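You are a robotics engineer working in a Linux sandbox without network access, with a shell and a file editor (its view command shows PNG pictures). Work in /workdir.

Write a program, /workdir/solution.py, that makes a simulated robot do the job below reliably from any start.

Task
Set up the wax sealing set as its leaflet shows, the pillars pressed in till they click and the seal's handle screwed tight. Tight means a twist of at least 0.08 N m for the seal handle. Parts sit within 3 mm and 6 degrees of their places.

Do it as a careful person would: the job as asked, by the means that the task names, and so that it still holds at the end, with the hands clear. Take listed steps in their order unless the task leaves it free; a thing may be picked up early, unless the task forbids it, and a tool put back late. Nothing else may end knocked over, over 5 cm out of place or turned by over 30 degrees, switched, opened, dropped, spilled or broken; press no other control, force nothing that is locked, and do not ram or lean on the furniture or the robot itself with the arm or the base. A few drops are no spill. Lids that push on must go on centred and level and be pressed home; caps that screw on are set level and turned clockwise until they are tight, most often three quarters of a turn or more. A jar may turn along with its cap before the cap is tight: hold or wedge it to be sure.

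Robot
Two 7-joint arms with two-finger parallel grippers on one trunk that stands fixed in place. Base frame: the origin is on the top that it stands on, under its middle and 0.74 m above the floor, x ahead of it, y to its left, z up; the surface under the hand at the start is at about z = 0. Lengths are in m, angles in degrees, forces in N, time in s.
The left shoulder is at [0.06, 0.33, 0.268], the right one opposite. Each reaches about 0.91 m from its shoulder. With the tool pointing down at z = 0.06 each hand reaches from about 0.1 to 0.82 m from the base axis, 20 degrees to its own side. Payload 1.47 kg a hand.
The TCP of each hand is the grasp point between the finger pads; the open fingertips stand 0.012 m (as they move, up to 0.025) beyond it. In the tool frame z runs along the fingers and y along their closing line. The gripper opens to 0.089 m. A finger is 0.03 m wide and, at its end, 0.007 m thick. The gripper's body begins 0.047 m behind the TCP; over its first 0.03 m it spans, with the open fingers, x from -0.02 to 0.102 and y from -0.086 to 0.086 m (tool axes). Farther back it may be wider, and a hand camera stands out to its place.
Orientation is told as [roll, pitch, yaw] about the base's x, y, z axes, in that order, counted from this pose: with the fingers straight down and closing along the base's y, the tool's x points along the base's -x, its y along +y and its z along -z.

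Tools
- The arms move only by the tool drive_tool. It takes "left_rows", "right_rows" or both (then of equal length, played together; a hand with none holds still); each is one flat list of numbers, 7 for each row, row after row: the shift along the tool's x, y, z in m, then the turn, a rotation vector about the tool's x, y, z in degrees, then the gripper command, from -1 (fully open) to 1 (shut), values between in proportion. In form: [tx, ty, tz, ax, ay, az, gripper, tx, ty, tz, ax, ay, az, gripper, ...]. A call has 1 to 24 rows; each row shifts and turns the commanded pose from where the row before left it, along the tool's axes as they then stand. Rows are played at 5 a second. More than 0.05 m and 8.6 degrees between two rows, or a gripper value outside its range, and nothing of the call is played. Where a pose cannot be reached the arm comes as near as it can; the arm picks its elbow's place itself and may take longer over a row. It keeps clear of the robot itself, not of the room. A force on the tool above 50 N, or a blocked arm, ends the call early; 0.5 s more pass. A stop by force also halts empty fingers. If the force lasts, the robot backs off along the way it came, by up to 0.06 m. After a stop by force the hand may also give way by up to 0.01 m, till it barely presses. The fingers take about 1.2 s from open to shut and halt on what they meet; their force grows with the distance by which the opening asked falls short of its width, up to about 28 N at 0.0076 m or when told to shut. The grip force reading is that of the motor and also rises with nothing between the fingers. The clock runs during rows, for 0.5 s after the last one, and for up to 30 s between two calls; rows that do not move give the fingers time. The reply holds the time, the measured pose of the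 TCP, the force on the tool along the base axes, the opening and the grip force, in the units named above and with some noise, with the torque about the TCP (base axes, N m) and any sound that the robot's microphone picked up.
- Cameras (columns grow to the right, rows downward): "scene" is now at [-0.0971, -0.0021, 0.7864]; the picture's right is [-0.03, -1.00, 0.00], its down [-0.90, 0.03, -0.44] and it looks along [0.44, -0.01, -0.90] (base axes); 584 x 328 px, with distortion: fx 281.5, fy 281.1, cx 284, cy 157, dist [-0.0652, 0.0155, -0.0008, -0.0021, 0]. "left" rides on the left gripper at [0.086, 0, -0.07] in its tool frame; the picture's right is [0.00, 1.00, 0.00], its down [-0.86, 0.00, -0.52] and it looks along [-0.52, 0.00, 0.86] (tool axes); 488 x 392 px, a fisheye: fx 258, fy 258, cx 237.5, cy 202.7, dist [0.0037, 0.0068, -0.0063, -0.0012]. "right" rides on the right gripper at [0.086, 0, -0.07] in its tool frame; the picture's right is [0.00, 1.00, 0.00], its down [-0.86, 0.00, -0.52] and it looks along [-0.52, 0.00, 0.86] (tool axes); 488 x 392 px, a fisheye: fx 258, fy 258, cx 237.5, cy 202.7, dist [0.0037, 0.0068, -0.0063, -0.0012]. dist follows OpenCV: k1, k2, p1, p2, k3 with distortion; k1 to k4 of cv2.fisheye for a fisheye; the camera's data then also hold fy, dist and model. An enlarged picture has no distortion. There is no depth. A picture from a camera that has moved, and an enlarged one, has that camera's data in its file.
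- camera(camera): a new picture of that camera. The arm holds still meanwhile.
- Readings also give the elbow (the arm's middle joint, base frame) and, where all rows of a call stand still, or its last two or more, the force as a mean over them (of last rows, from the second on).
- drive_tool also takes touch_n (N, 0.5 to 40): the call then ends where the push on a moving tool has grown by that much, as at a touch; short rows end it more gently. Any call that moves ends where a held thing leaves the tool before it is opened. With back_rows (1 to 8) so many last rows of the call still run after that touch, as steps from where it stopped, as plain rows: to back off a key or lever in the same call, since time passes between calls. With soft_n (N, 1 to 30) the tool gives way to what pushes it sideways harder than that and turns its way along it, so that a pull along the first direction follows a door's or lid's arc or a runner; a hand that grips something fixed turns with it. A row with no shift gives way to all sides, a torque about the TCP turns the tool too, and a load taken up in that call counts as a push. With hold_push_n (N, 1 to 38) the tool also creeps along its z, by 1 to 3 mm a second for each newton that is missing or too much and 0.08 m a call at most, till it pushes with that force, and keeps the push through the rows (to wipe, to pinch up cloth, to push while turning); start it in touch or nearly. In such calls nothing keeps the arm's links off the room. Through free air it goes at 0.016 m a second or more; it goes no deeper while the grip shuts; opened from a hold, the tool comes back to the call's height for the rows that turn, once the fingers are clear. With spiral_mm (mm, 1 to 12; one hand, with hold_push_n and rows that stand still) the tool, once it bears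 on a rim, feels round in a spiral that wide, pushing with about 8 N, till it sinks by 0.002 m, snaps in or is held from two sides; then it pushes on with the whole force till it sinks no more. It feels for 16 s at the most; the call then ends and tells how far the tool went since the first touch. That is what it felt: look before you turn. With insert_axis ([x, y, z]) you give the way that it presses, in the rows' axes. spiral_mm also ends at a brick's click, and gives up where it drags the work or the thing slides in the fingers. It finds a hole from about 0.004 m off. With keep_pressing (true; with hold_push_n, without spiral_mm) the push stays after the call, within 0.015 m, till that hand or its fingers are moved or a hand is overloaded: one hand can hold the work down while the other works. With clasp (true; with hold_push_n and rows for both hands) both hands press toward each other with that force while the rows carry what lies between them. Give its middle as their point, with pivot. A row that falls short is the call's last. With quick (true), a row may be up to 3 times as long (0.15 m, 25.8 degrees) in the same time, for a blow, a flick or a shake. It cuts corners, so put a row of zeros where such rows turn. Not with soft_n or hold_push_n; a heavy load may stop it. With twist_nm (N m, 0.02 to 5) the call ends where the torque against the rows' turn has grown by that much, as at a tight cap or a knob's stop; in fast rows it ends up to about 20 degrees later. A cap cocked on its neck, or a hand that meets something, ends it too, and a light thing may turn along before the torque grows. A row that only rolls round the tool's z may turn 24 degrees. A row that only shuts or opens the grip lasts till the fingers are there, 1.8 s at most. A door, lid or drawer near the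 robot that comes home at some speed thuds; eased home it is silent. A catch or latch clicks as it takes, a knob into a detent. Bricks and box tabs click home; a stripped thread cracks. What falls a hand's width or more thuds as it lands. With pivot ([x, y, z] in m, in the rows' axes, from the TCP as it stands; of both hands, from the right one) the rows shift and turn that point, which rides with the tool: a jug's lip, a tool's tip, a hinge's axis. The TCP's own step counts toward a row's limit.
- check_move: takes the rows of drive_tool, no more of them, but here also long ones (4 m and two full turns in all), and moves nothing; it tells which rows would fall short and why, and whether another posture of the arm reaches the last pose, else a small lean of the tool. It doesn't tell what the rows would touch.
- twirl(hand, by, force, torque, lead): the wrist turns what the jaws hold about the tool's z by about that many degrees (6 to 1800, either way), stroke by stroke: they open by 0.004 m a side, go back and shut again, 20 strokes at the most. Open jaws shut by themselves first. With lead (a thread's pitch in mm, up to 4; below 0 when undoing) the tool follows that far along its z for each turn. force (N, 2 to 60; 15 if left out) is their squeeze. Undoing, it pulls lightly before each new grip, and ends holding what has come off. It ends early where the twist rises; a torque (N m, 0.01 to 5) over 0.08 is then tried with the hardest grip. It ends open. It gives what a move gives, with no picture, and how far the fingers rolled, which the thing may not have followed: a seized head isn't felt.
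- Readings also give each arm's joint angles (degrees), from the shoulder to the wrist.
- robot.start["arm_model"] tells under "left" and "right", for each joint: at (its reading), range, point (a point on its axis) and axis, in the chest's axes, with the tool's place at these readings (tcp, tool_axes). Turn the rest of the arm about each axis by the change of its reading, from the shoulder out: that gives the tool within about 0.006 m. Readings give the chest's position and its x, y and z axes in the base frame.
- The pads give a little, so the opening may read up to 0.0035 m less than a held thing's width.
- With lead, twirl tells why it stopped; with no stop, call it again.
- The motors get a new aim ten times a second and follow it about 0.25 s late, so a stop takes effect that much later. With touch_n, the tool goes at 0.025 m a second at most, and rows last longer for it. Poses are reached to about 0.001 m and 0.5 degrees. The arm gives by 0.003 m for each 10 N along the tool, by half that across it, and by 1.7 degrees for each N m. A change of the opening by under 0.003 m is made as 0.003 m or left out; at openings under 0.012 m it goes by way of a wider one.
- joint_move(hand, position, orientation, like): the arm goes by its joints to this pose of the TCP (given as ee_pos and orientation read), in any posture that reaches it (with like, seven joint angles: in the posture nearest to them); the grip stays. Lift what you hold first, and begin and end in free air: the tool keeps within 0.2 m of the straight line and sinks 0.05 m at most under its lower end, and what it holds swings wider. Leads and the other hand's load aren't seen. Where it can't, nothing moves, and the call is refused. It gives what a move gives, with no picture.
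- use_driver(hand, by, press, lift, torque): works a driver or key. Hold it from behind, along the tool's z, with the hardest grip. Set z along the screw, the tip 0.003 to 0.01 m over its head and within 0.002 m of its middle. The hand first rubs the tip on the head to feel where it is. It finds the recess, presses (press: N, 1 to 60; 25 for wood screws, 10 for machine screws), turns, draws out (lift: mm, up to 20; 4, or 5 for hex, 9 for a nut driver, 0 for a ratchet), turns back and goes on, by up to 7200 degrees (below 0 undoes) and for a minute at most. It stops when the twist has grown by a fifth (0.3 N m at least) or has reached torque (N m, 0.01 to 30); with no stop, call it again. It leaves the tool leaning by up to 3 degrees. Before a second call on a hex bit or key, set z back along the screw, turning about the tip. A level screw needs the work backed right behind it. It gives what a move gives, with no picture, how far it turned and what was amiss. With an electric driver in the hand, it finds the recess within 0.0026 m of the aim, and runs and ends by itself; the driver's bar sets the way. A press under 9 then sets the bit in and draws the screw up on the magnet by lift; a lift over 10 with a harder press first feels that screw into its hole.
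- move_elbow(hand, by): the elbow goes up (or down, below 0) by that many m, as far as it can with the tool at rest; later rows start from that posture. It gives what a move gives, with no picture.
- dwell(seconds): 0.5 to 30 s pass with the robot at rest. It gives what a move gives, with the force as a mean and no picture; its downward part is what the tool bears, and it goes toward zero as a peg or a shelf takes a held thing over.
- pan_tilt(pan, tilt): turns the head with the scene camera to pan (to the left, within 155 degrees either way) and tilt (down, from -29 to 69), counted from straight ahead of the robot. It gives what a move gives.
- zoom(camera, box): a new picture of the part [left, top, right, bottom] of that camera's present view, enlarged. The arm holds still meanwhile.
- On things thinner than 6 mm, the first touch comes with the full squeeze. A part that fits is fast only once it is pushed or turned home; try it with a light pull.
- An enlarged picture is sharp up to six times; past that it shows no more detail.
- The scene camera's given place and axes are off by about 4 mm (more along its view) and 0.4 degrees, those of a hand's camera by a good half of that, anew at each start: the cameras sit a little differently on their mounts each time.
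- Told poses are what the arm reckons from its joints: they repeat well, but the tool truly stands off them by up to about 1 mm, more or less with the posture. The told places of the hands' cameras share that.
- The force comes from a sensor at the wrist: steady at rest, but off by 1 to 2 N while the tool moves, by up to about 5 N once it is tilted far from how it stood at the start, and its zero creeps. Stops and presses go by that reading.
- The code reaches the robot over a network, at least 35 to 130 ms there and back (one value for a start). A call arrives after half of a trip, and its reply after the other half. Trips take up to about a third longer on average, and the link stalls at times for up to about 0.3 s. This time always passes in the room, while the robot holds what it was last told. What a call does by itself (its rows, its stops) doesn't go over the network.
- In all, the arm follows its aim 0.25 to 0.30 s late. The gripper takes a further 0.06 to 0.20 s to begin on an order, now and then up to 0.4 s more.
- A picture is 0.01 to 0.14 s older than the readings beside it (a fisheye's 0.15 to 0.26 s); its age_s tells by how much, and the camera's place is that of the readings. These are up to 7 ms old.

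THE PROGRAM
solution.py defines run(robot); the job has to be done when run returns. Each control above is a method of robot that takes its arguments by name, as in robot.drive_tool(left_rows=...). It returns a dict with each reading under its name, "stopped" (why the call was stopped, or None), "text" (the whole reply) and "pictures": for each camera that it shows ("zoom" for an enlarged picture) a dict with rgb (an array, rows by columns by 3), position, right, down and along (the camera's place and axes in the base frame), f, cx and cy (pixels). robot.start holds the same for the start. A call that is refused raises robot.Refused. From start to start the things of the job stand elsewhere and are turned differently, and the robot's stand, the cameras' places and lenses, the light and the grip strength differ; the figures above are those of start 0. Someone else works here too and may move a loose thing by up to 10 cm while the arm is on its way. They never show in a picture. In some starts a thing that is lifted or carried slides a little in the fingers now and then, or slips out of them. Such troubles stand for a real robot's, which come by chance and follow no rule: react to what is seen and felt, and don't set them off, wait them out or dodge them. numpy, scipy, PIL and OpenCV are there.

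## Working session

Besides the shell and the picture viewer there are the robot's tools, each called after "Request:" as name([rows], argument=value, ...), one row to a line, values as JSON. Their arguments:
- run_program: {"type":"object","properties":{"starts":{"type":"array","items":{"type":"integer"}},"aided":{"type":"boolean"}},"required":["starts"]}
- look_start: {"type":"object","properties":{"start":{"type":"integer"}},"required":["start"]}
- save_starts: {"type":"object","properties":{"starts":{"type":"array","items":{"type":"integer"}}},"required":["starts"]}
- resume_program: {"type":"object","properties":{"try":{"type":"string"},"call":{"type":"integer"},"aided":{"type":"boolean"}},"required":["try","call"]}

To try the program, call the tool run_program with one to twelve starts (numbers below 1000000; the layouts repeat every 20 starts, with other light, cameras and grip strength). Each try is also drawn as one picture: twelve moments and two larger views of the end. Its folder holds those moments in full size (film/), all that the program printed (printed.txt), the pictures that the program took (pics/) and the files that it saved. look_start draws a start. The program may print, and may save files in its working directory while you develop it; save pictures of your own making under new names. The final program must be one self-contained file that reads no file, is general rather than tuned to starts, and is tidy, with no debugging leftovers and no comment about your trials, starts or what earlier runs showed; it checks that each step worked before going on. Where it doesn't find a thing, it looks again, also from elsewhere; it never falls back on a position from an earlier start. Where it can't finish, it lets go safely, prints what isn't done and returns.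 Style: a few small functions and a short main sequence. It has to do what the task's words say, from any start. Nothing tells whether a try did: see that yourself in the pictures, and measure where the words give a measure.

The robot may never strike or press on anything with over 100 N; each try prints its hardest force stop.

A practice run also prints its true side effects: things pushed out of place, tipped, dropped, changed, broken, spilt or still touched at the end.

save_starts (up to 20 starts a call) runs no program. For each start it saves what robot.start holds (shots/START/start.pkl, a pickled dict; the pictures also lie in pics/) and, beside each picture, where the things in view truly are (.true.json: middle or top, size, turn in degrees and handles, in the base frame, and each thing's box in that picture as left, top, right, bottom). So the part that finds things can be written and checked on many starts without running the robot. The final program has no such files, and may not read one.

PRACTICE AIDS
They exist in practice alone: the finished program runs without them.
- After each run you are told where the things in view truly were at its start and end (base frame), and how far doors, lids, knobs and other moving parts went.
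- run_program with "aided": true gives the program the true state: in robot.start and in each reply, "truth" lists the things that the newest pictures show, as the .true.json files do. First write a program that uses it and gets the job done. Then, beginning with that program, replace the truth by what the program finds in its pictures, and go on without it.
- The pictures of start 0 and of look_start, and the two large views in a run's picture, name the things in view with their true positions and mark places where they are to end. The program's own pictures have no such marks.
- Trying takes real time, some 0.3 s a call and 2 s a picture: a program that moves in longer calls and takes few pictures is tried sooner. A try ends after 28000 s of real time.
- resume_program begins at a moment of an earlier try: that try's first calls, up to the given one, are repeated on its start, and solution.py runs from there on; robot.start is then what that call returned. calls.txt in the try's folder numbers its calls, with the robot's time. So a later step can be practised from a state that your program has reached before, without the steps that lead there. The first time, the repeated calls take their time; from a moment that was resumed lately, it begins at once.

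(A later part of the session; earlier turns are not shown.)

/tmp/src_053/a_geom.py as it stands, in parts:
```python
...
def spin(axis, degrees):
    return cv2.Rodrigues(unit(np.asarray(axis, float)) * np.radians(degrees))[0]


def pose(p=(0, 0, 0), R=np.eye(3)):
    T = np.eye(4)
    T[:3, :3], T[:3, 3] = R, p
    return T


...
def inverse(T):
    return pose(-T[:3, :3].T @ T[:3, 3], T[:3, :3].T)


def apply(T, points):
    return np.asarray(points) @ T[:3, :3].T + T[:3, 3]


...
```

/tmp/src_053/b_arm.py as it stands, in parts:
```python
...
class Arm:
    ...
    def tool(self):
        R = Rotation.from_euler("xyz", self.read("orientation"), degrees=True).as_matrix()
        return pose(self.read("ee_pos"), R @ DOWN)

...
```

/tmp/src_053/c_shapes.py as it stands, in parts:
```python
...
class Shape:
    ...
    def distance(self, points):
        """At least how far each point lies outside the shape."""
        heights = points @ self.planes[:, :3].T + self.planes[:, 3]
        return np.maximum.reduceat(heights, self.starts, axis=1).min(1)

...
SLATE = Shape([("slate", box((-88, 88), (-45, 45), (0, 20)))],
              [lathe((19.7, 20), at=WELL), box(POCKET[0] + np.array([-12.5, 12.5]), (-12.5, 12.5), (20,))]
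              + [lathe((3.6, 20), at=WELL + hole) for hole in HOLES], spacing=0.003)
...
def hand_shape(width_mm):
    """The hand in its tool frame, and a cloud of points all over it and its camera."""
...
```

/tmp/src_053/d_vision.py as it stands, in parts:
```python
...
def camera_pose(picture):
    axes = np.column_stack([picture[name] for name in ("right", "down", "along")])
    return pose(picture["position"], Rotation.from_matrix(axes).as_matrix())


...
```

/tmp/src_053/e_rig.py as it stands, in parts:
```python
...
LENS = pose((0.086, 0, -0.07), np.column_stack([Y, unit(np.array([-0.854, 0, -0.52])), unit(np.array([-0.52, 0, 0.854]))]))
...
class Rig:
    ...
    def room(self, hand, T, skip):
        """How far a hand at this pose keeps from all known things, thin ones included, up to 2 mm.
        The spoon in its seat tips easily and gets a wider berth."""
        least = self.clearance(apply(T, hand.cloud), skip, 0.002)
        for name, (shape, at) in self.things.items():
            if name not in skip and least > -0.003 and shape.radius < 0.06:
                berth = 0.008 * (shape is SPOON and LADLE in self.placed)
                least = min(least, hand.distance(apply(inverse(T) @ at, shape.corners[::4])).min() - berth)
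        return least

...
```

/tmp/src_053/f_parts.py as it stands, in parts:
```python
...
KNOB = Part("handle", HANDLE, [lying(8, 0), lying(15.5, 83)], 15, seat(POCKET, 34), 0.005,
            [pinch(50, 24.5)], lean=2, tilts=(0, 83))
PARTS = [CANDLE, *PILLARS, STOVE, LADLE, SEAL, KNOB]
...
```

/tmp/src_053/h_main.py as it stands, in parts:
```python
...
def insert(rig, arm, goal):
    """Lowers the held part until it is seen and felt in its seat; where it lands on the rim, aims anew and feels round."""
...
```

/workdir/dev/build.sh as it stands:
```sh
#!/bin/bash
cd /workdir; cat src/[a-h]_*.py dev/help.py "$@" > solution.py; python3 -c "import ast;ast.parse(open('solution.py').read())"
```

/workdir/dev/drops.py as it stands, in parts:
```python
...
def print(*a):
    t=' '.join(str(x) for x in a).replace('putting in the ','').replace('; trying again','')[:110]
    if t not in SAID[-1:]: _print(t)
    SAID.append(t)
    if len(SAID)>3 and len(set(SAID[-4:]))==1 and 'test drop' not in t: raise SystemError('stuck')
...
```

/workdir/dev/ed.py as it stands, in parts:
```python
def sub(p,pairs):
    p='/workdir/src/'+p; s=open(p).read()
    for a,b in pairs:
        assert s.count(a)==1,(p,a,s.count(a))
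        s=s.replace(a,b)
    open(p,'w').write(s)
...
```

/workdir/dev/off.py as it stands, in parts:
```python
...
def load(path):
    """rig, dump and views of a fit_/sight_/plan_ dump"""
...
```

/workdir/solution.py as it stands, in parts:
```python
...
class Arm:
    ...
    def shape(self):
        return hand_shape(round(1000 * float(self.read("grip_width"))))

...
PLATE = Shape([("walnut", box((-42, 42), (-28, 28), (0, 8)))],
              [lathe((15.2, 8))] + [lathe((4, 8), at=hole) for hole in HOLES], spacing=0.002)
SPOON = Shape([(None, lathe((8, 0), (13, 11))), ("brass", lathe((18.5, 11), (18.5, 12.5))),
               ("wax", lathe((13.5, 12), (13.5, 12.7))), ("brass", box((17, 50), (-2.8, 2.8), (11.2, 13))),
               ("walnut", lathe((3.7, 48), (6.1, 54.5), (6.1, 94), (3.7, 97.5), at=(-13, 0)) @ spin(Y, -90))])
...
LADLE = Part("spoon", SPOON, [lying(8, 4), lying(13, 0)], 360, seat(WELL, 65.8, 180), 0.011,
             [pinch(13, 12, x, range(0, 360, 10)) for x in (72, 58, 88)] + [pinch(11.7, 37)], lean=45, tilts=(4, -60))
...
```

View /tmp/a.png

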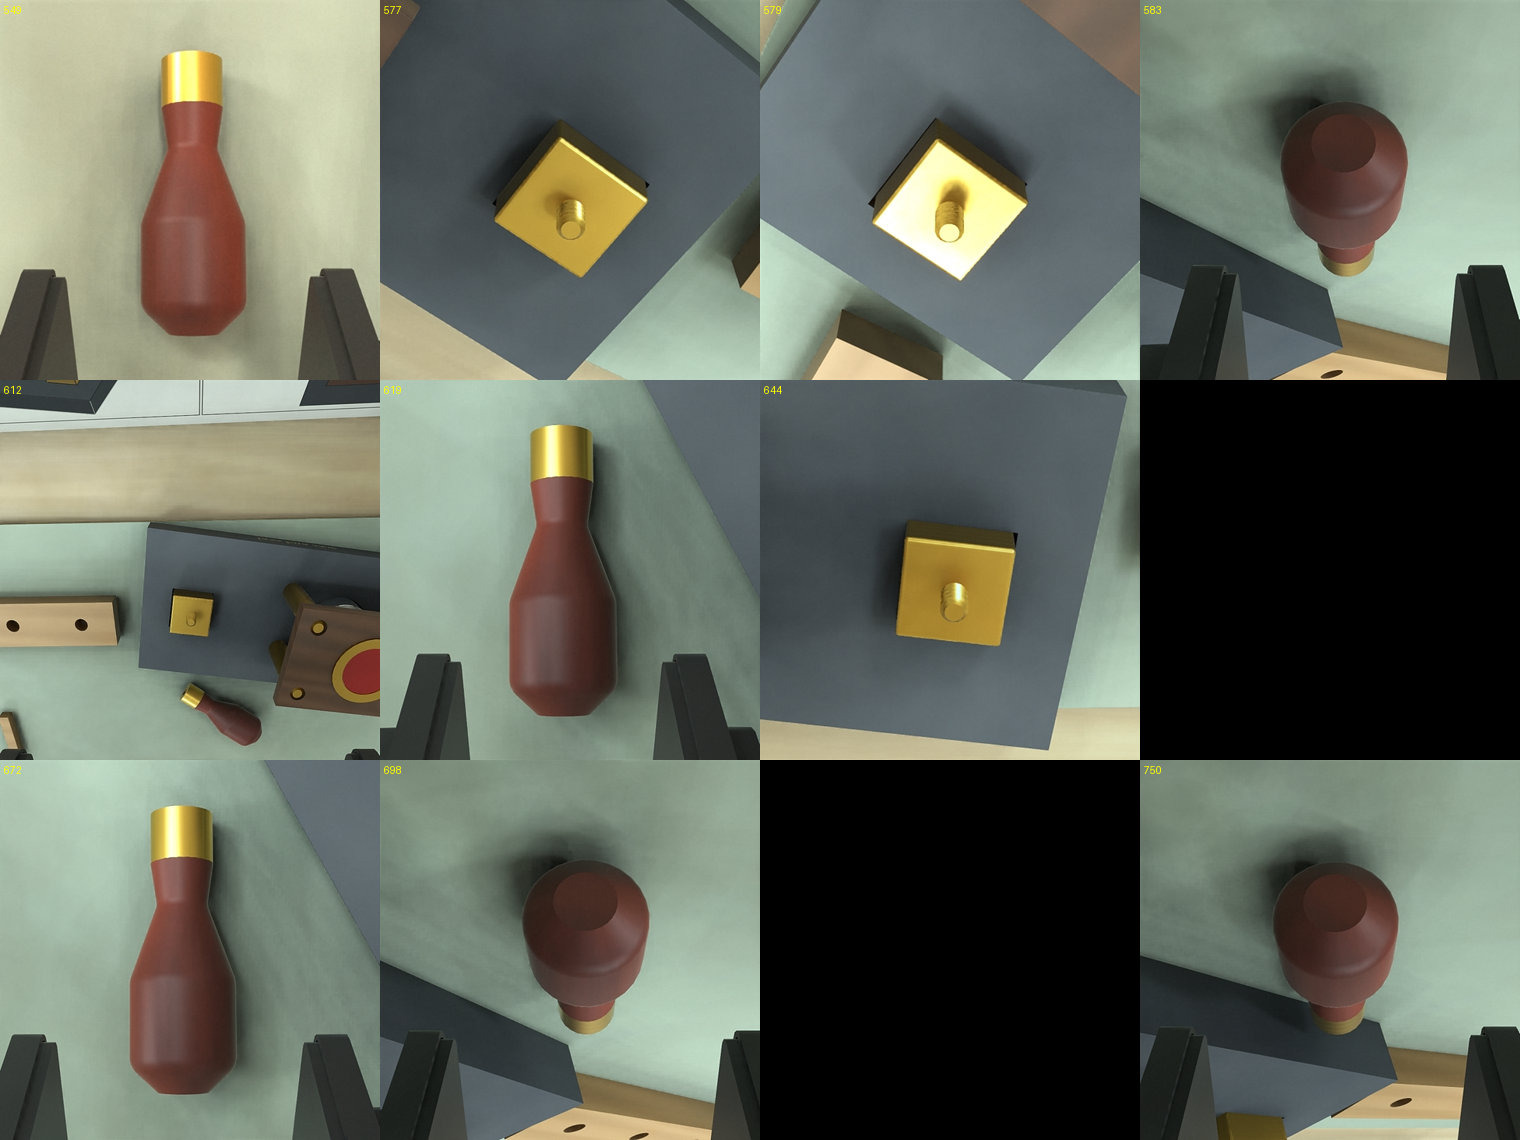

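```bash
cd /workdir && cat src/[a-h]_*.py dev/help.py > /tmp/devsol.py && cat > /tmp/w3.py <<'E'
import sys,json,glob,numpy as np
sys.path.insert(0,'/tmp')
from devsol import *
np.set_printoptions(suppress=True,linewidth=200,precision=3)
run='053_start61'
calls=[l.split() for l in open(f'/workdir/runs/{run}/calls.txt')]
z=dict(zip([int(c[0]) for c in calls if c[-1]=='zoom'],sorted(glob.glob(f'/workdir/runs/{run}/pics/*_zoom.png'),key=lambda f:int(f.split('/')[-1].split('_')[0]))))
F=pose((0.312,-0.04,0.008),spin(Z,83))
things={p.name:(p.shape,F@p.seat) for p in PARTS if p is not KNOB}; things['slate']=(SLATE,F)
for k in (583,619,672,698,750):
    d=json.load(open(z[k][:-4]+'.json')); tool=camera_pose(d)@inverse(LENS)
    print(k,tool[:3,3],'z',tool[:3,2],'y',tool[:3,1],'x',tool[:3,0])
    for w in (35,43):
        h=hand_shape(w)
        for depth in (0.01,0.02,0.03,0.04):
            T=tool@pose(depth*Z); P=apply(T,h.cloud)
            out=[]
            for n,(s,at) in things.items():
                dd=s.distance(apply(inverse(at),P)); d2=h.distance(apply(inverse(T)@at,s.points))
                if min(dd.min(),d2.min())<0.008: out.append((n,round(1000*dd.min(),1),(1000*h.cloud[dd.argmin()]).round().tolist(),round(1000*d2.min(),1),(1000*apply(inverse(T)@at,s.points)[d2.argmin()]).round().tolist()))
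            print('  ',w,depth,out)
E
python3 /tmp/w3.py
```

```text
583 [ 0.224 -0.045  0.079] z [ 0.09   0.523 -0.847] y [-0.794  0.552  0.256] x [-0.601 -0.65  -0.465]
   35 0.01 [('stove plate', np.float64(3.4), [-8.0, -60.0, -31.0], np.float64(2.5), [-11.0, -63.0, -30.0])]
   35 0.02 [('stove plate', np.float64(3.2), [-8.0, -60.0, -31.0], np.float64(2.5), [-11.0, -63.0, -40.0])]
   35 0.03 [('stove plate', np.float64(3.2), [-8.0, -60.0, -43.0], np.float64(2.5), [-11.0, -63.0, -50.0])]
   35 0.04 [('stove plate', np.float64(3.3), [-8.0, -60.0, -55.0], np.float64(2.5), [-11.0, -63.0, -60.0]), ('slate', np.float64(9.2), [-8.0, -32.0, 16.0], np.float64(7.4), [-14.0, -39.0, 16.0])]
   43 0.01 [('stove plate', np.float64(0.0), [-8.0, -64.0, -31.0], np.float64(0.3), [-8.0, -65.0, -32.0])]
   43 0.02 [('stove plate', np.float64(0.7), [-8.0, -64.0, -31.0], np.float64(0.2), [-8.0, -64.0, -32.0])]
   43 0.03 [('stove plate', np.float64(-0.2), [-8.0, -64.0, -44.0], np.float64(0.2), [-8.0, -64.0, -42.0]), ('slate', np.float64(6.6), [-8.0, -36.0, 16.0], np.float64(6.6), [-20.0, -35.0, 30.0])]
   43 0.04 [('stove plate', np.float64(-0.1), [-8.0, -64.0, -56.0], np.float64(0.2), [-8.0, -64.0, -52.0]), ('slate', np.float64(5.8), [-8.0, -36.0, 16.0], np.float64(4.8), [-11.0, -40.0, 14.0])]
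619 [ 0.224 -0.045  0.078] z [ 0.099  0.538 -0.837] y [ 0.792 -0.552 -0.261] x [0.603 0.637 0.48 ]
   35 0.01 [('stove plate', np.float64(3.5), [8.0, 60.0, -31.0], np.float64(2.8), [10.0, 63.0, -31.0])]
   35 0.02 [('stove plate', np.float64(3.2), [8.0, 60.0, -31.0], np.float64(2.6), [11.0, 63.0, -31.0])]
   35 0.03 [('stove plate', np.float64(3.3), [8.0, 60.0, -43.0], np.float64(2.6), [11.0, 63.0, -41.0])]
   35 0.04 [('stove plate', np.float64(3.4), [8.0, 60.0, -55.0], np.float64(2.6), [11.0, 63.0, -51.0]), ('slate', np.float64(8.8), [8.0, 32.0, 16.0], np.float64(7.2), [13.0, 39.0, 15.0])]
   43 0.01 [('stove plate', np.float64(0.1), [8.0, 64.0, -31.0], np.float64(0.6), [7.0, 65.0, -33.0])]
   43 0.02 [('stove plate', np.float64(0.5), [8.0, 64.0, -44.0], np.float64(0.0), [8.0, 65.0, -33.0])]
   43 0.03 [('stove plate', np.float64(-0.1), [8.0, 64.0, -44.0], np.float64(0.0), [8.0, 65.0, -43.0]), ('slate', np.float64(6.4), [8.0, 36.0, 16.0], np.float64(6.3), [9.0, 41.0, 22.0])]
   43 0.04 [('stove plate', np.float64(-0.0), [8.0, 64.0, -56.0], np.float64(0.0), [8.0, 65.0, -53.0]), ('slate', np.float64(5.4), [8.0, 36.0, 16.0], np.float64(4.5), [11.0, 40.0, 14.0])]
672 [ 0.222 -0.044  0.078] z [ 0.11   0.53  -0.841] y [ 0.782 -0.569 -0.257] x [0.614 0.629 0.477]
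   35 0.01 [('stove plate', np.float64(6.3), [8.0, 60.0, -31.0], np.float64(4.6), [13.0, 65.0, -30.0])]
   35 0.02 [('stove plate', np.float64(5.9), [8.0, 60.0, -31.0], np.float64(4.6), [13.0, 65.0, -40.0])]
   35 0.03 [('stove plate', np.float64(6.0), [8.0, 60.0, -43.0], np.float64(4.6), [13.0, 65.0, -50.0])]
   35 0.04 [('stove plate', np.float64(6.1), [8.0, 60.0, -55.0], np.float64(4.6), [13.0, 65.0, -60.0]), ('slate', np.float64(10.4), [8.0, 32.0, 16.0], np.float64(7.8), [16.0, 39.0, 17.0])]
   43 0.01 [('stove plate', np.float64(3.0), [8.0, 64.0, -31.0], np.float64(2.4), [10.0, 67.0, -32.0])]
   43 0.02 [('stove plate', np.float64(2.5), [8.0, 64.0, -31.0], np.float64(2.2), [10.0, 66.0, -32.0])]
   43 0.03 [('stove plate', np.float64(2.6), [8.0, 64.0, -44.0], np.float64(2.2), [10.0, 66.0, -42.0]), ('slate', np.float64(7.5), [8.0, 36.0, 16.0], np.float64(7.6), [10.0, 43.0, 22.0])]
   43 0.04 [('stove plate', np.float64(2.7), [8.0, 64.0, -56.0], np.float64(2.2), [10.0, 66.0, -52.0]), ('slate', np.float64(7.0), [8.0, 36.0, 16.0], np.float64(5.7), [14.0, 40.0, 15.0])]
698 [ 0.222 -0.044  0.079] z [ 0.109  0.531 -0.84 ] y [-0.786  0.564  0.254] x [-0.609 -0.633 -0.479]
   35 0.01 [('stove plate', np.float64(5.9), [-8.0, -60.0, -31.0], np.float64(4.4), [-12.0, -65.0, -30.0])]
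   35 0.02 [('stove plate', np.float64(5.5), [-8.0, -60.0, -31.0], np.float64(4.4), [-12.0, -64.0, -30.0])]
   35 0.03 [('stove plate', np.float64(5.6), [-8.0, -60.0, -43.0], np.float64(4.4), [-12.0, -64.0, -40.0])]
   35 0.04 [('stove plate', np.float64(5.7), [-8.0, -60.0, -55.0], np.float64(4.4), [-12.0, -64.0, -50.0]), ('slate', np.float64(10.2), [-8.0, -32.0, 16.0], np.float64(7.4), [-15.0, -39.0, 17.0])]
   43 0.01 [('stove plate', np.float64(2.5), [-8.0, -64.0, -31.0], np.float64(2.3), [-9.0, -67.0, -32.0])]
   43 0.02 [('stove plate', np.float64(2.1), [-8.0, -64.0, -31.0], np.float64(1.5), [-10.0, -66.0, -32.0])]
   43 0.03 [('stove plate', np.float64(2.2), [-8.0, -64.0, -44.0], np.float64(1.5), [-10.0, -66.0, -42.0]), ('slate', np.float64(7.2), [-8.0, -36.0, 16.0], np.float64(7.5), [-9.0, -43.0, 22.0])]
   43 0.04 [('stove plate', np.float64(2.3), [-8.0, -64.0, -56.0], np.float64(1.5), [-10.0, -66.0, -52.0]), ('slate', np.float64(6.8), [-8.0, -36.0, 16.0], np.float64(5.3), [-13.0, -40.0, 16.0])]
750 [ 0.223 -0.044  0.078] z [ 0.197  0.504 -0.841] y [-0.665  0.699  0.264] x [-0.721 -0.507 -0.473]
   35 0.01 []
   35 0.02 [('stove plate', np.float64(10.6), [-8.0, -60.0, -31.0], np.float64(8.0), [-15.0, -68.0, -31.0])]
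   35 0.03 [('stove plate', np.float64(9.6), [-8.0, -60.0, -31.0], np.float64(7.1), [-28.0, -57.0, -39.0]), ('slate', np.float64(6.8), [-16.0, -24.0, 24.0], np.float64(6.1), [-18.0, -31.0, 30.0])]
   35 0.04 [('stove plate', np.float64(8.6), [-22.0, -50.0, -46.0], np.float64(6.2), [-27.0, -56.0, -40.0]), ('slate', np.float64(5.5), [-16.0, -24.0, 24.0], np.float64(4.2), [-20.0, -29.0, 22.0])]
   43 0.01 [('stove plate', np.float64(9.0), [-8.0, -64.0, -31.0], np.float64(6.8), [-14.0, -71.0, -31.0])]
   43 0.02 [('stove plate', np.float64(7.7), [-8.0, -64.0, -31.0], np.float64(5.9), [-14.0, -70.0, -32.0])]
   43 0.03 [('stove plate', np.float64(8.0), [-8.0, -64.0, -44.0], np.float64(5.9), [-14.0, -70.0, -42.0]), ('slate', np.float64(5.0), [-16.0, -28.0, 24.0], np.float64(5.0), [-16.0, -32.0, 29.0])]
   43 0.04 [('stove plate', np.float64(8.2), [-8.0, -64.0, -44.0], np.float64(5.9), [-14.0, -70.0, -52.0]), ('slate', np.float64(2.6), [-16.0, -28.0, 24.0], np.float64(2.3), [-18.0, -31.0, 20.0])]
```

```bash
cd /workdir && dev/build.sh dev/none.py && (python3 dev/t10.py 0 1 2 3 4 5 6 7 8 9 > /tmp/t10_a0.txt & python3 dev/t10.py 10 11 12 13 14 15 16 17 18 19 > /tmp/t10_a1.txt; wait) && python3 - <<'E'
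import sys; sys.path.insert(0,'dev')
from ed import *
sub('e_rig.py',[('''        The spoon in its seat tips easily and gets a wider berth."""''','''        The finished stove is easily upset and gets a wider berth."""'''),
('''                berth = 0.008 * (shape is SPOON and LADLE in self.placed)
                least = min(least, hand.distance(apply(inverse(T) @ at, shape.corners[::4])).min() - berth)
''','''                berth = {SPOON: 0.008, PLATE: 0.006}.get(shape, 0) * (LADLE in self.placed)
                probes = shape.points if shape is PLATE and berth else shape.corners
                least = min(least, hand.distance(apply(inverse(T) @ at, probes[::4])).min() - berth)
''')])
E
dev/build.sh dev/none.py && (python3 dev/t10.py 0 1 2 3 4 5 6 7 8 9 > /tmp/t10_b0.txt & python3 dev/t10.py 10 11 12 13 14 15 16 17 18 19 > /tmp/t10_b1.txt; wait); cp /tmp/final_053.py solution.py; cat /tmp/t10_b0.txt /tmp/t10_b1.txt; diff <(cat /tmp/t10_a?.txt | sed 's/([0-9]*s)//g') <(cat /tmp/t10_b?.txt| sed 's/([0-9]*s)//g')
```

```text
0 sp:r4/7b5 di:l7/7b3 ha:l38/45b7>l0/0b10
1 sp:r8/7b10 di:r38/38b5>l0/0b3 ha:r46/53b3>l0/0b10
2 te:l6/22b5(9s)>l0/0b5 sp:r4/0b5 di:l29/7b3 ha:l7/7b10(3s)>l46/38b5>r0/0b10
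3 te:r8/7b3(4s) st:r7/7b7 sp:r4/4b10p3(6s)>r18/23b3 di:l15/15b5>l7/7b3 ha:l38/45b7(6s)>r0/0b10
4 sp:r4/3b10p3(7s)>r4/0b5 di:l8/7b3 ha:l9/22b7(3s)>r38/45b7>r0/0b10
5 st:r15/15b7 sp:r4/3b10p3(4s)>r4/0b5 ha:l38/45b7>l0/0b10
6 st:r7/7b7 sp:r5/7b10 ha:l30/52b7>r0/0b10
7 te:l22/0b5 di:l23/23b5>r0/0b3 ha:l20/53b10>r0/0b10
8 te:l17/0b5(3s) di:l3/23b5>l0/0b3 ha:r15/15b7(2s)>l38/45b7>r0/0b10
9 te:l26/38b7(10s)>l0/0b5 sp:r20/37b1.5g10p1(9s) di:l23/23b3g5(5s)>r0/0b3 ha:r32/53b5>r0/0b10
10 te:l15/0b5g10 sp:r4/0b5 ha:l38/45b7>r0/0b10
11 sp:r10/10b10 di:r38/38b5>l0/0b3 ha:r38/45b7>l0/0b10
12 sp:l15/15b10 di:r37/7b3 ha:l40/45b5g10>r0/0b10
13 pi:l7/7b10 pi:l7/7b10 st:r23/23b7 di:l15/15b5(2s)>r7/7b3 ha:r23/60b7>r0/0b10
14 sp:r4/0b5 ha:r47/38b5g10>r0/0b10
15 te:l38/38b7(6s)>l0/0b5 sp:r12/12b5 ha:r47/38b5g10>l0/0b10
16 te:l16/0b5(4s) st:r15/15b7 sp:r7/7b10g10 di:r38/38b5>l0/0b3 ha:l27/45b10>l0/0b10
17 sp:r4/0b5 di:r7/7b3 ha:r38/53b3g10>r0/0b10
18 te:l21/0b5(2s) sp:r5/0b5g10 ha:l27/60b3(2s)>r0/0b10
19 sp:r3/3b7g10p3(5s)>l3/7b5 di:l7/7b3 ha:l33/53b5g10>l0/0b10
13,14c13,14
< 12 sp:l15/15b10 di:r37/7b3 ha:l46/38b7>r0/0b10
< 13 pi:l7/7b10 pi:l7/7b10 st:r23/23b7 di:l15/15b5>r7/7b3 ha:r38/45b7g10>r0/0b10
---
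> 12 sp:l15/15b10 di:r37/7b3 ha:l40/45b5g10>r0/0b10
> 13 pi:l7/7b10 pi:l7/7b10 st:r23/23b7 di:l15/15b5>r7/7b3 ha:r23/60b7>r0/0b10
16c16
< 15 te:l38/38b7>l0/0b5 sp:r12/12b5 ha:r46/38b7>l0/0b10
---
> 15 te:l38/38b7>l0/0b5 sp:r12/12b5 ha:r47/38b5g10>l0/0b10
18c18
< 17 sp:r4/0b5 di:r7/7b3 ha:l38/53b3g10>r0/0b10
---
> 17 sp:r4/0b5 di:r7/7b3 ha:r38/53b3g10>r0/0b10
```

```bash
cd /workdir && dev/build.sh dev/none.py
```

```text
(no output)
```

Request:
run_program(starts=[61,72,73,75,77])

```text
start 61: the program ran to its end; ended at 1304 s after 643 calls; force stops 0; side effects: none; picture: runs/054_start61/film.png
truly, at the start (base frame, m): slate foot middle [0.312, -0.04, 0.018], turned 83.0 degrees; tea light middle [0.207, -0.002, 0.016], turned -116.0 degrees; stove plate middle [0.205, 0.187, 0.02], turned -89.0 degrees; melting spoon middle [0.312, -0.245, 0.023], turned -89.0 degrees; seal die middle [0.165, -0.288, 0.02], turned -121.0 degrees; brass pillar middle [0.305, 0.224, 0.046], turned -89.0 degrees; brass pillar middle [0.306, 0.179, 0.046], turned -89.0 degrees; brass pillar middle [0.306, 0.134, 0.046], turned -89.0 degrees; brass pillar middle [0.307, 0.089, 0.046], turned -89.0 degrees; seal handle middle [0.271, -0.364, 0.015], turned -32.0 degrees; sealing leaflet middle [0.513, 0.016, 0.133], turned -88.0 degrees; painting cloth middle [0.261, 0.457, 0.02], its own corners [[0.243, 0.454, 0.001], [0.202, 0.376, 0.007], [0.306, 0.427, 0.001], [0.355, 0.563, 0.018]], 29% lying open; sealing project board middle [0.249, -0.047, 0.012], turned -89.0 degrees
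truly, at the end (base frame, m): slate foot middle [0.312, -0.04, 0.018], turned 83.0 degrees; tea light middle [0.308, -0.074, 0.031], turned -180.0 degrees; stove plate middle [0.307, -0.074, 0.08], turned -98.0 degrees; melting spoon middle [0.303, -0.114, 0.083], turned -97.0 degrees; seal die middle [0.32, 0.017, 0.036], turned -7.0 degrees; brass pillar middle [0.285, -0.103, 0.052], turned -86.0 degrees; brass pillar middle [0.322, -0.108, 0.052], turned -88.0 degrees; brass pillar middle [0.331, -0.045, 0.052], turned -97.0 degrees; brass pillar middle [0.293, -0.04, 0.052], turned -103.0 degrees; seal handle middle [0.32, 0.017, 0.071], turned -10.0 degrees; painting cloth middle [0.261, 0.457, 0.02], its own corners [[0.243, 0.454, 0.001], [0.202, 0.376, 0.007], [0.306, 0.427, 0.001], [0.355, 0.563, 0.018]], 29% lying open
The set stands as its leaflet shows.

start 72: the program ran to its end; ended at 1155 s after 579 calls; force stops 0; side effects: none; picture: runs/054_start72/film.png
truly, at the start (base frame, m): slate foot middle [0.252, -0.095, 0.018], turned -36.0 degrees; tea light middle [0.402, 0.226, 0.008], turned 85.0 degrees; stove plate middle [0.204, 0.16, 0.02], turned -90.0 degrees; melting spoon middle [0.304, -0.274, 0.023], turned -90.0 degrees; seal die middle [0.238, -0.395, 0.016], turned -161.0 degrees; brass pillar middle [0.304, 0.196, 0.046], turned -90.0 degrees; brass pillar middle [0.304, 0.151, 0.046], turned -90.0 degrees; brass pillar middle [0.304, 0.106, 0.046], turned -90.0 degrees; brass pillar middle [0.304, 0.061, 0.046], turned -90.0 degrees; seal handle middle [0.168, -0.253, 0.019], turned -117.0 degrees; sealing leaflet middle [0.498, -0.062, 0.133], turned -88.0 degrees; sealing project board middle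 [0.244, -0.074, 0.012], turned -90.0 degrees; painting cloth middle [0.261, 0.407, 0.02], its own corners [[0.243, 0.404, 0.001], [0.202, 0.326, 0.007], [0.306, 0.377, 0.001], [0.355, 0.513, 0.018]], 29% lying open
truly, at the end (base frame, m): slate foot middle [0.252, -0.095, 0.018], turned -36.0 degrees; tea light middle [0.225, -0.074, 0.031], turned 176.0 degrees; stove plate middle [0.225, -0.075, 0.08], turned 144.0 degrees; melting spoon middle [0.191, -0.051, 0.083], turned 144.0 degrees; seal die middle [0.299, -0.129, 0.036], turned -126.0 degrees; brass pillar middle [0.239, -0.109, 0.052], turned 25.0 degrees; brass pillar middle [0.21, -0.041, 0.052], turned -83.0 degrees; brass pillar middle [0.262, -0.078, 0.052], turned 79.0 degrees; brass pillar middle [0.188, -0.071, 0.052], turned 84.0 degrees; seal handle middle [0.299, -0.129, 0.071], turned 142.0 degrees; painting cloth middle [0.261, 0.407, 0.02], its own corners [[0.243, 0.404, 0.001], [0.202, 0.326, 0.007], [0.306, 0.377, 0.001], [0.355, 0.513, 0.018]], 29% lying open; address label middle [0.237, 0.632, 0.075], turned -90.0 degrees
The set stands as its leaflet shows.

start 73: the program ran to its end; ended at 1172 s after 598 calls; force stops 0; side effects: none; picture: runs/054_start73/film.png
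truly, at the start (base frame, m): slate foot middle [0.276, 0.06, 0.018], turned 172.0 degrees; tea light middle [0.2, -0.066, 0.016], turned -45.0 degrees; stove plate middle [0.204, 0.31, 0.02], turned -90.0 degrees; melting spoon middle [0.304, -0.124, 0.023], turned -90.0 degrees; seal die middle [0.175, -0.204, 0.02], turned 54.0 degrees; brass pillar middle [0.304, 0.346, 0.046], turned -90.0 degrees; brass pillar middle [0.304, 0.301, 0.046], turned -90.0 degrees; brass pillar middle [0.304, 0.256, 0.046], turned -90.0 degrees; brass pillar middle [0.304, 0.211, 0.046], turned -90.0 degrees; seal handle middle [0.148, 0.039, 0.019], turned -24.0 degrees; sealing leaflet middle [0.495, 0.095, 0.133], turned -93.0 degrees; sealing project board middle [0.244, 0.076, 0.012], turned -90.0 degrees; painting cloth middle [0.261, 0.557, 0.02], its own corners [[0.243, 0.554, 0.001], [0.202, 0.476, 0.007], [0.306, 0.527, 0.001], [0.356, 0.663, 0.018]], 29% lying open
truly, at the end (base frame, m): slate foot middle [0.276, 0.06, 0.018], turned 172.0 degrees; tea light middle [0.31, 0.055, 0.031], turned 45.0 degrees; stove plate middle [0.31, 0.056, 0.08], turned -8.0 degrees; melting spoon middle [0.35, 0.05, 0.083], turned -8.0 degrees; seal die middle [0.219, 0.068, 0.036], turned -7.0 degrees; brass pillar middle [0.344, 0.07, 0.052], turned -101.0 degrees; brass pillar middle [0.339, 0.032, 0.052], turned -97.0 degrees; brass pillar middle [0.281, 0.079, 0.052], turned -101.0 degrees; brass pillar middle [0.276, 0.041, 0.052], turned -134.0 degrees; seal handle middle [0.219, 0.068, 0.071], turned -6.0 degrees; sealing leaflet middle [0.495, 0.095, 0.133], turned -93.0 degrees; painting cloth middle [0.261, 0.557, 0.02], its own corners [[0.243, 0.554, 0.001],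 [0.202, 0.476, 0.007], [0.306, 0.527, 0.001], [0.356, 0.663, 0.018]], 29% lying open
The set stands as its leaflet shows.

start 75: the program ran to its end; ended at 1448 s after 700 calls; force stops 0; side effects: none; picture: runs/054_start75/film.png
truly, at the start (base frame, m): slate foot middle [0.307, 0.032, 0.018], turned 101.0 degrees; tea light middle [0.177, 0.31, 0.016], turned -89.0 degrees; stove plate middle [0.254, 0.253, 0.02], turned -89.0 degrees; melting spoon middle [0.361, -0.111, 0.023], turned 15.0 degrees; seal die middle [0.284, -0.266, 0.02], turned 9.0 degrees; brass pillar middle [0.354, 0.291, 0.046], turned -89.0 degrees; brass pillar middle [0.355, 0.246, 0.046], turned -89.0 degrees; brass pillar middle [0.356, 0.201, 0.046], turned -89.0 degrees; brass pillar middle [0.357, 0.156, 0.046], turned -89.0 degrees; seal handle middle [0.38, -0.218, 0.019], turned 90.0 degrees; sealing leaflet middle [0.566, 0.01, 0.133], turned -89.0 degrees; sealing project board middle [0.3, 0.02, 0.012], turned -89.0 degrees; painting cloth middle [0.311, 0.507, 0.02], its own corners [[0.293, 0.504, 0.001], [0.252, 0.426, 0.007], [0.356, 0.477, 0.001], [0.405, 0.613, 0.018]], 29% lying open
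truly, at the end (base frame, m): slate foot middle [0.307, 0.032, 0.018], turned 101.0 degrees; tea light middle [0.313, -0.001, 0.031], turned 174.0 degrees; stove plate middle [0.314, -0.001, 0.08], turned 101.0 degrees; melting spoon middle [0.321, -0.041, 0.083], turned -80.0 degrees; seal die middle [0.296, 0.089, 0.036], turned 102.0 degrees; brass pillar middle [0.289, 0.026, 0.052], turned -128.0 degrees; brass pillar middle [0.326, 0.034, 0.052], turned 160.0 degrees; brass pillar middle [0.301, -0.036, 0.052], turned -91.0 degrees; brass pillar middle [0.338, -0.029, 0.052], turned -89.0 degrees; seal handle middle [0.296, 0.089, 0.071], turned -32.0 degrees; painting cloth middle [0.311, 0.507, 0.02], its own corners [[0.293, 0.504, 0.001], [0.252, 0.426, 0.007], [0.356, 0.477, 0.001], [0.405, 0.613, 0.018]], 29% lying open
putting in the pillar 3: the left hand was stopped: stopped in row 4 (left hand): the held thing left the tool; the commanded pose is now the measured one; trying again
The set stands as its leaflet shows.

start 77: the program ran to its end; ended at 1161 s after 560 calls; force stops 0; side effects: none; picture: runs/054_start77/film.png
truly, at the start (base frame, m): slate foot middle [0.324, -0.074, 0.018], turned -90.0 degrees; tea light middle [0.24, -0.142, 0.016], turned 31.0 degrees; stove plate middle [0.304, 0.16, 0.02], turned -90.0 degrees; melting spoon middle [0.436, -0.036, 0.015], turned -99.0 degrees; seal die middle [0.312, -0.372, 0.02], turned -37.0 degrees; brass pillar middle [0.404, 0.196, 0.046], turned -90.0 degrees; brass pillar middle [0.404, 0.151, 0.046], turned -90.0 degrees; brass pillar middle [0.404, 0.106, 0.046], turned -90.0 degrees; brass pillar middle [0.404, 0.061, 0.046], turned -90.0 degrees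; seal handle middle [0.299, -0.195, 0.02], turned 64.0 degrees; sealing project board middle [0.344, -0.074, 0.012], turned -90.0 degrees; sealing leaflet middle [0.592, 0.046, 0.133], turned -92.0 degrees; painting cloth middle [0.361, 0.407, 0.02], its own corners [[0.343, 0.404, 0.001], [0.302, 0.326, 0.007], [0.406, 0.377, 0.001], [0.455, 0.513, 0.018]], 29% lying open
truly, at the end (base frame, m): slate foot middle [0.324, -0.074, 0.018], turned -90.0 degrees; tea light middle [0.324, -0.04, 0.031], turned 123.0 degrees; stove plate middle [0.324, -0.04, 0.08], turned -89.0 degrees; melting spoon middle [0.324, 0.001, 0.083], turned 90.0 degrees; seal die middle [0.324, -0.132, 0.036], turned 2.0 degrees; brass pillar middle [0.305, -0.072, 0.052], turned -88.0 degrees; brass pillar middle [0.343, -0.008, 0.052], turned 91.0 degrees; brass pillar middle [0.343, -0.072, 0.052], turned 84.0 degrees; brass pillar middle [0.305, -0.008, 0.052], turned 86.0 degrees; seal handle middle [0.324, -0.132, 0.071], turned 179.0 degrees; painting cloth middle [0.361, 0.407, 0.02], its own corners [[0.343, 0.404, 0.001], [0.302, 0.326, 0.007], [0.406, 0.377, 0.001], [0.455, 0.513, 0.018]], 29% lying open; address label middle [0.337, 0.632, 0.075], turned -90.0 degrees; label feeder middle [0.375, 0.632, 0.038], turned -90.0 degrees
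The set stands as its leaflet shows.
```

```bash
cd /workdir && for s in 61 72 73 75 77; do echo "== $s"; grep -E "pressed|twirl|HEARD" runs/054_start$s/log.txt | cut -c1-190 | grep -v "HEARD.*drive_tool" ; echo "heard: $(grep -c HEARD runs/054_start$s/log.txt)"; done; dev/final.sh && python3 -c "import solution" && cp solution.py /tmp/final_055.py && cp -r src /tmp/src_055 && diff /tmp/final_053.py solution.py
```

```text
== 61
[151] pressed 9 [-2.  -1.7 24.1] [-0.5  0.2  1.4] True
[216] pressed 10 [ 1.1  0.3 19.9] [-0.   0.1  1.7] True
[273] pressed 7 [-0.6 -1.7 17.8] [0.4 0.3 1.3] True
[341] pressed 6 [ 0.9  1.  11.8] [-0.1  0.1  1.8] True
[614] twirl None 900.0 7 [0.3188 0.0168 0.1038] [-0.8 -0.4  0.1]
[615] STOP twirl the twist at the wrist rose to the torque asked for
[615] twirl the twist at the wrist rose to the torque asked for 534.0 6 [0.3183 0.0159 0.1032] [-0.4 -0.1  0.1]
[616] STOP twirl the twist at the wrist rose to the torque asked for
[616] twirl the twist at the wrist rose to the torque asked for 2.0 2 [0.3182 0.0161 0.1032] [-0.2 -0.1  0. ]
heard: 4
== 72
[128] pressed 8 [ 0.1  0.9 18.7] [-0.6  0.2  1.5] True
[193] pressed 5 [-0.5  0.6 11.1] [0.3 0.3 1. ] True
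[248] pressed 7 [ 0.1  2.9 14.9] [-0.3  0.1  1.6] True
[315] pressed 12 [-1.4  2.  27.4] [ 0.5 -0.6  1.5] True
[548] twirl None 900.0 7 [ 0.2997 -0.1291  0.1056] [ 0.2  0.1 -0.4]
[549] STOP twirl the twist at the wrist rose to the torque asked for
[549] twirl the twist at the wrist rose to the torque asked for 542.0 6 [ 0.3003 -0.1275  0.1058] [ 0.2  0.  -0.2]
[550] STOP twirl the twist at the wrist rose to the torque asked for
[550] twirl the twist at the wrist rose to the torque asked for 1.0 2 [ 0.3004 -0.1287  0.1057] [ 0.2  0.2 -0.2]
heard: 4
== 73
[124] pressed 6 [-2.4  0.6 15.4] [ 0.1 -0.3  1.4] True
[185] pressed 10 [-3.9  2.3 25.5] [ 0.6 -0.3  1.3] True
[251] pressed 6 [-1.4 -1.5 13.7] [0.4 0.2 1.4] True
[301] pressed 6 [-1.6 -1.9 15.1] [ 0.3 -0.1  1.3] True
[571] twirl None 900.0 6 [0.2168 0.0696 0.1062] [-0.3  0.  -0.3]
[572] STOP twirl the twist at the wrist rose to the torque asked for
[572] twirl the twist at the wrist rose to the torque asked for 538.0 5 [0.2178 0.0686 0.1046] [-0.1 -0.1 -0.2]
[573] STOP twirl the twist at the wrist rose to the torque asked for
[573] twirl the twist at the wrist rose to the torque asked for 1.0 2 [0.2178 0.0685 0.1046] [-0.2  0.  -0.2]
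heard: 4
== 75
[150] pressed 9 [-2.4  2.5 21.2] [ 0.8 -0.3  1.5] True
[201] pressed 7 [-1.4  2.4 16.7] [-0.3  0.2  1.3] True
[307] pressed 9 [-1.2  2.9 22.4] [-0.4  0.   1.4] True
[358] pressed 7 [-1.3  1.1 17.8] [0.3 0.  1.4] True
[658] twirl None 900.0 6 [0.2958 0.0893 0.1061] [-1.4 -0.8 -0.2]
[659] STOP twirl the twist at the wrist rose to the torque asked for
[659] twirl the twist at the wrist rose to the torque asked for 515.0 5 [0.2955 0.0897 0.1044] [-1.3 -0.5 -0.2]
[660] STOP twirl the twist at the wrist rose to the torque asked for
[660] twirl the twist at the wrist rose to the torque asked for 2.0 2 [0.2954 0.09   0.1043] [-1.2 -0.6 -0.4]
heard: 4
== 77
[122] pressed 10 [-1.9  2.1 23.8] [-0.4 -0.2  1.4] True
[180] pressed 11 [ 0.   1.1 24.9] [0.5 0.1 1.2] True
[230] pressed 9 [-1.4  3.2 20.7] [-0.8  0.9  1.2] True
[279] pressed 8 [-1.8  2.9 18.5] [-0.1  0.3  1.4] True
[525] twirl None 900.0 7 [ 0.3245 -0.1308  0.1046] [0.3 0.1 0. ]
[526] STOP twirl the twist at the wrist rose to the torque asked for
[526] twirl the twist at the wrist rose to the torque asked for 530.0 6 [ 0.3241 -0.1303  0.1039] [0.4 0.1 0.3]
[527] STOP twirl the twist at the wrist rose to the torque asked for
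[527] twirl the twist at the wrist rose to the torque asked for 2.0 2 [ 0.3243 -0.1304  0.1038] [0.4 0.2 0.1]
heard: 4
undefined set()
unused {'run', '_', '__init__'}
unused attrs set()
allowed {'turns'}
near {'turns'}
1421 lines; longest 125 over 125: 0
611c611
<         The spoon in its seat tips easily and gets a wider berth."""
---
>         The finished stove is easily upset and gets a wider berth."""
615,616c615,617
<                 berth = 0.008 * (shape is SPOON and LADLE in self.placed)
<                 least = min(least, hand.distance(apply(inverse(T) @ at, shape.corners[::4])).min() - berth)
---
>                 berth = {SPOON: 0.008, PLATE: 0.006}.get(shape, 0) * (LADLE in self.placed)
>                 probes = shape.points if shape is PLATE and berth else shape.corners
>                 least = min(least, hand.distance(apply(inverse(T) @ at, probes[::4])).min() - berth)
```

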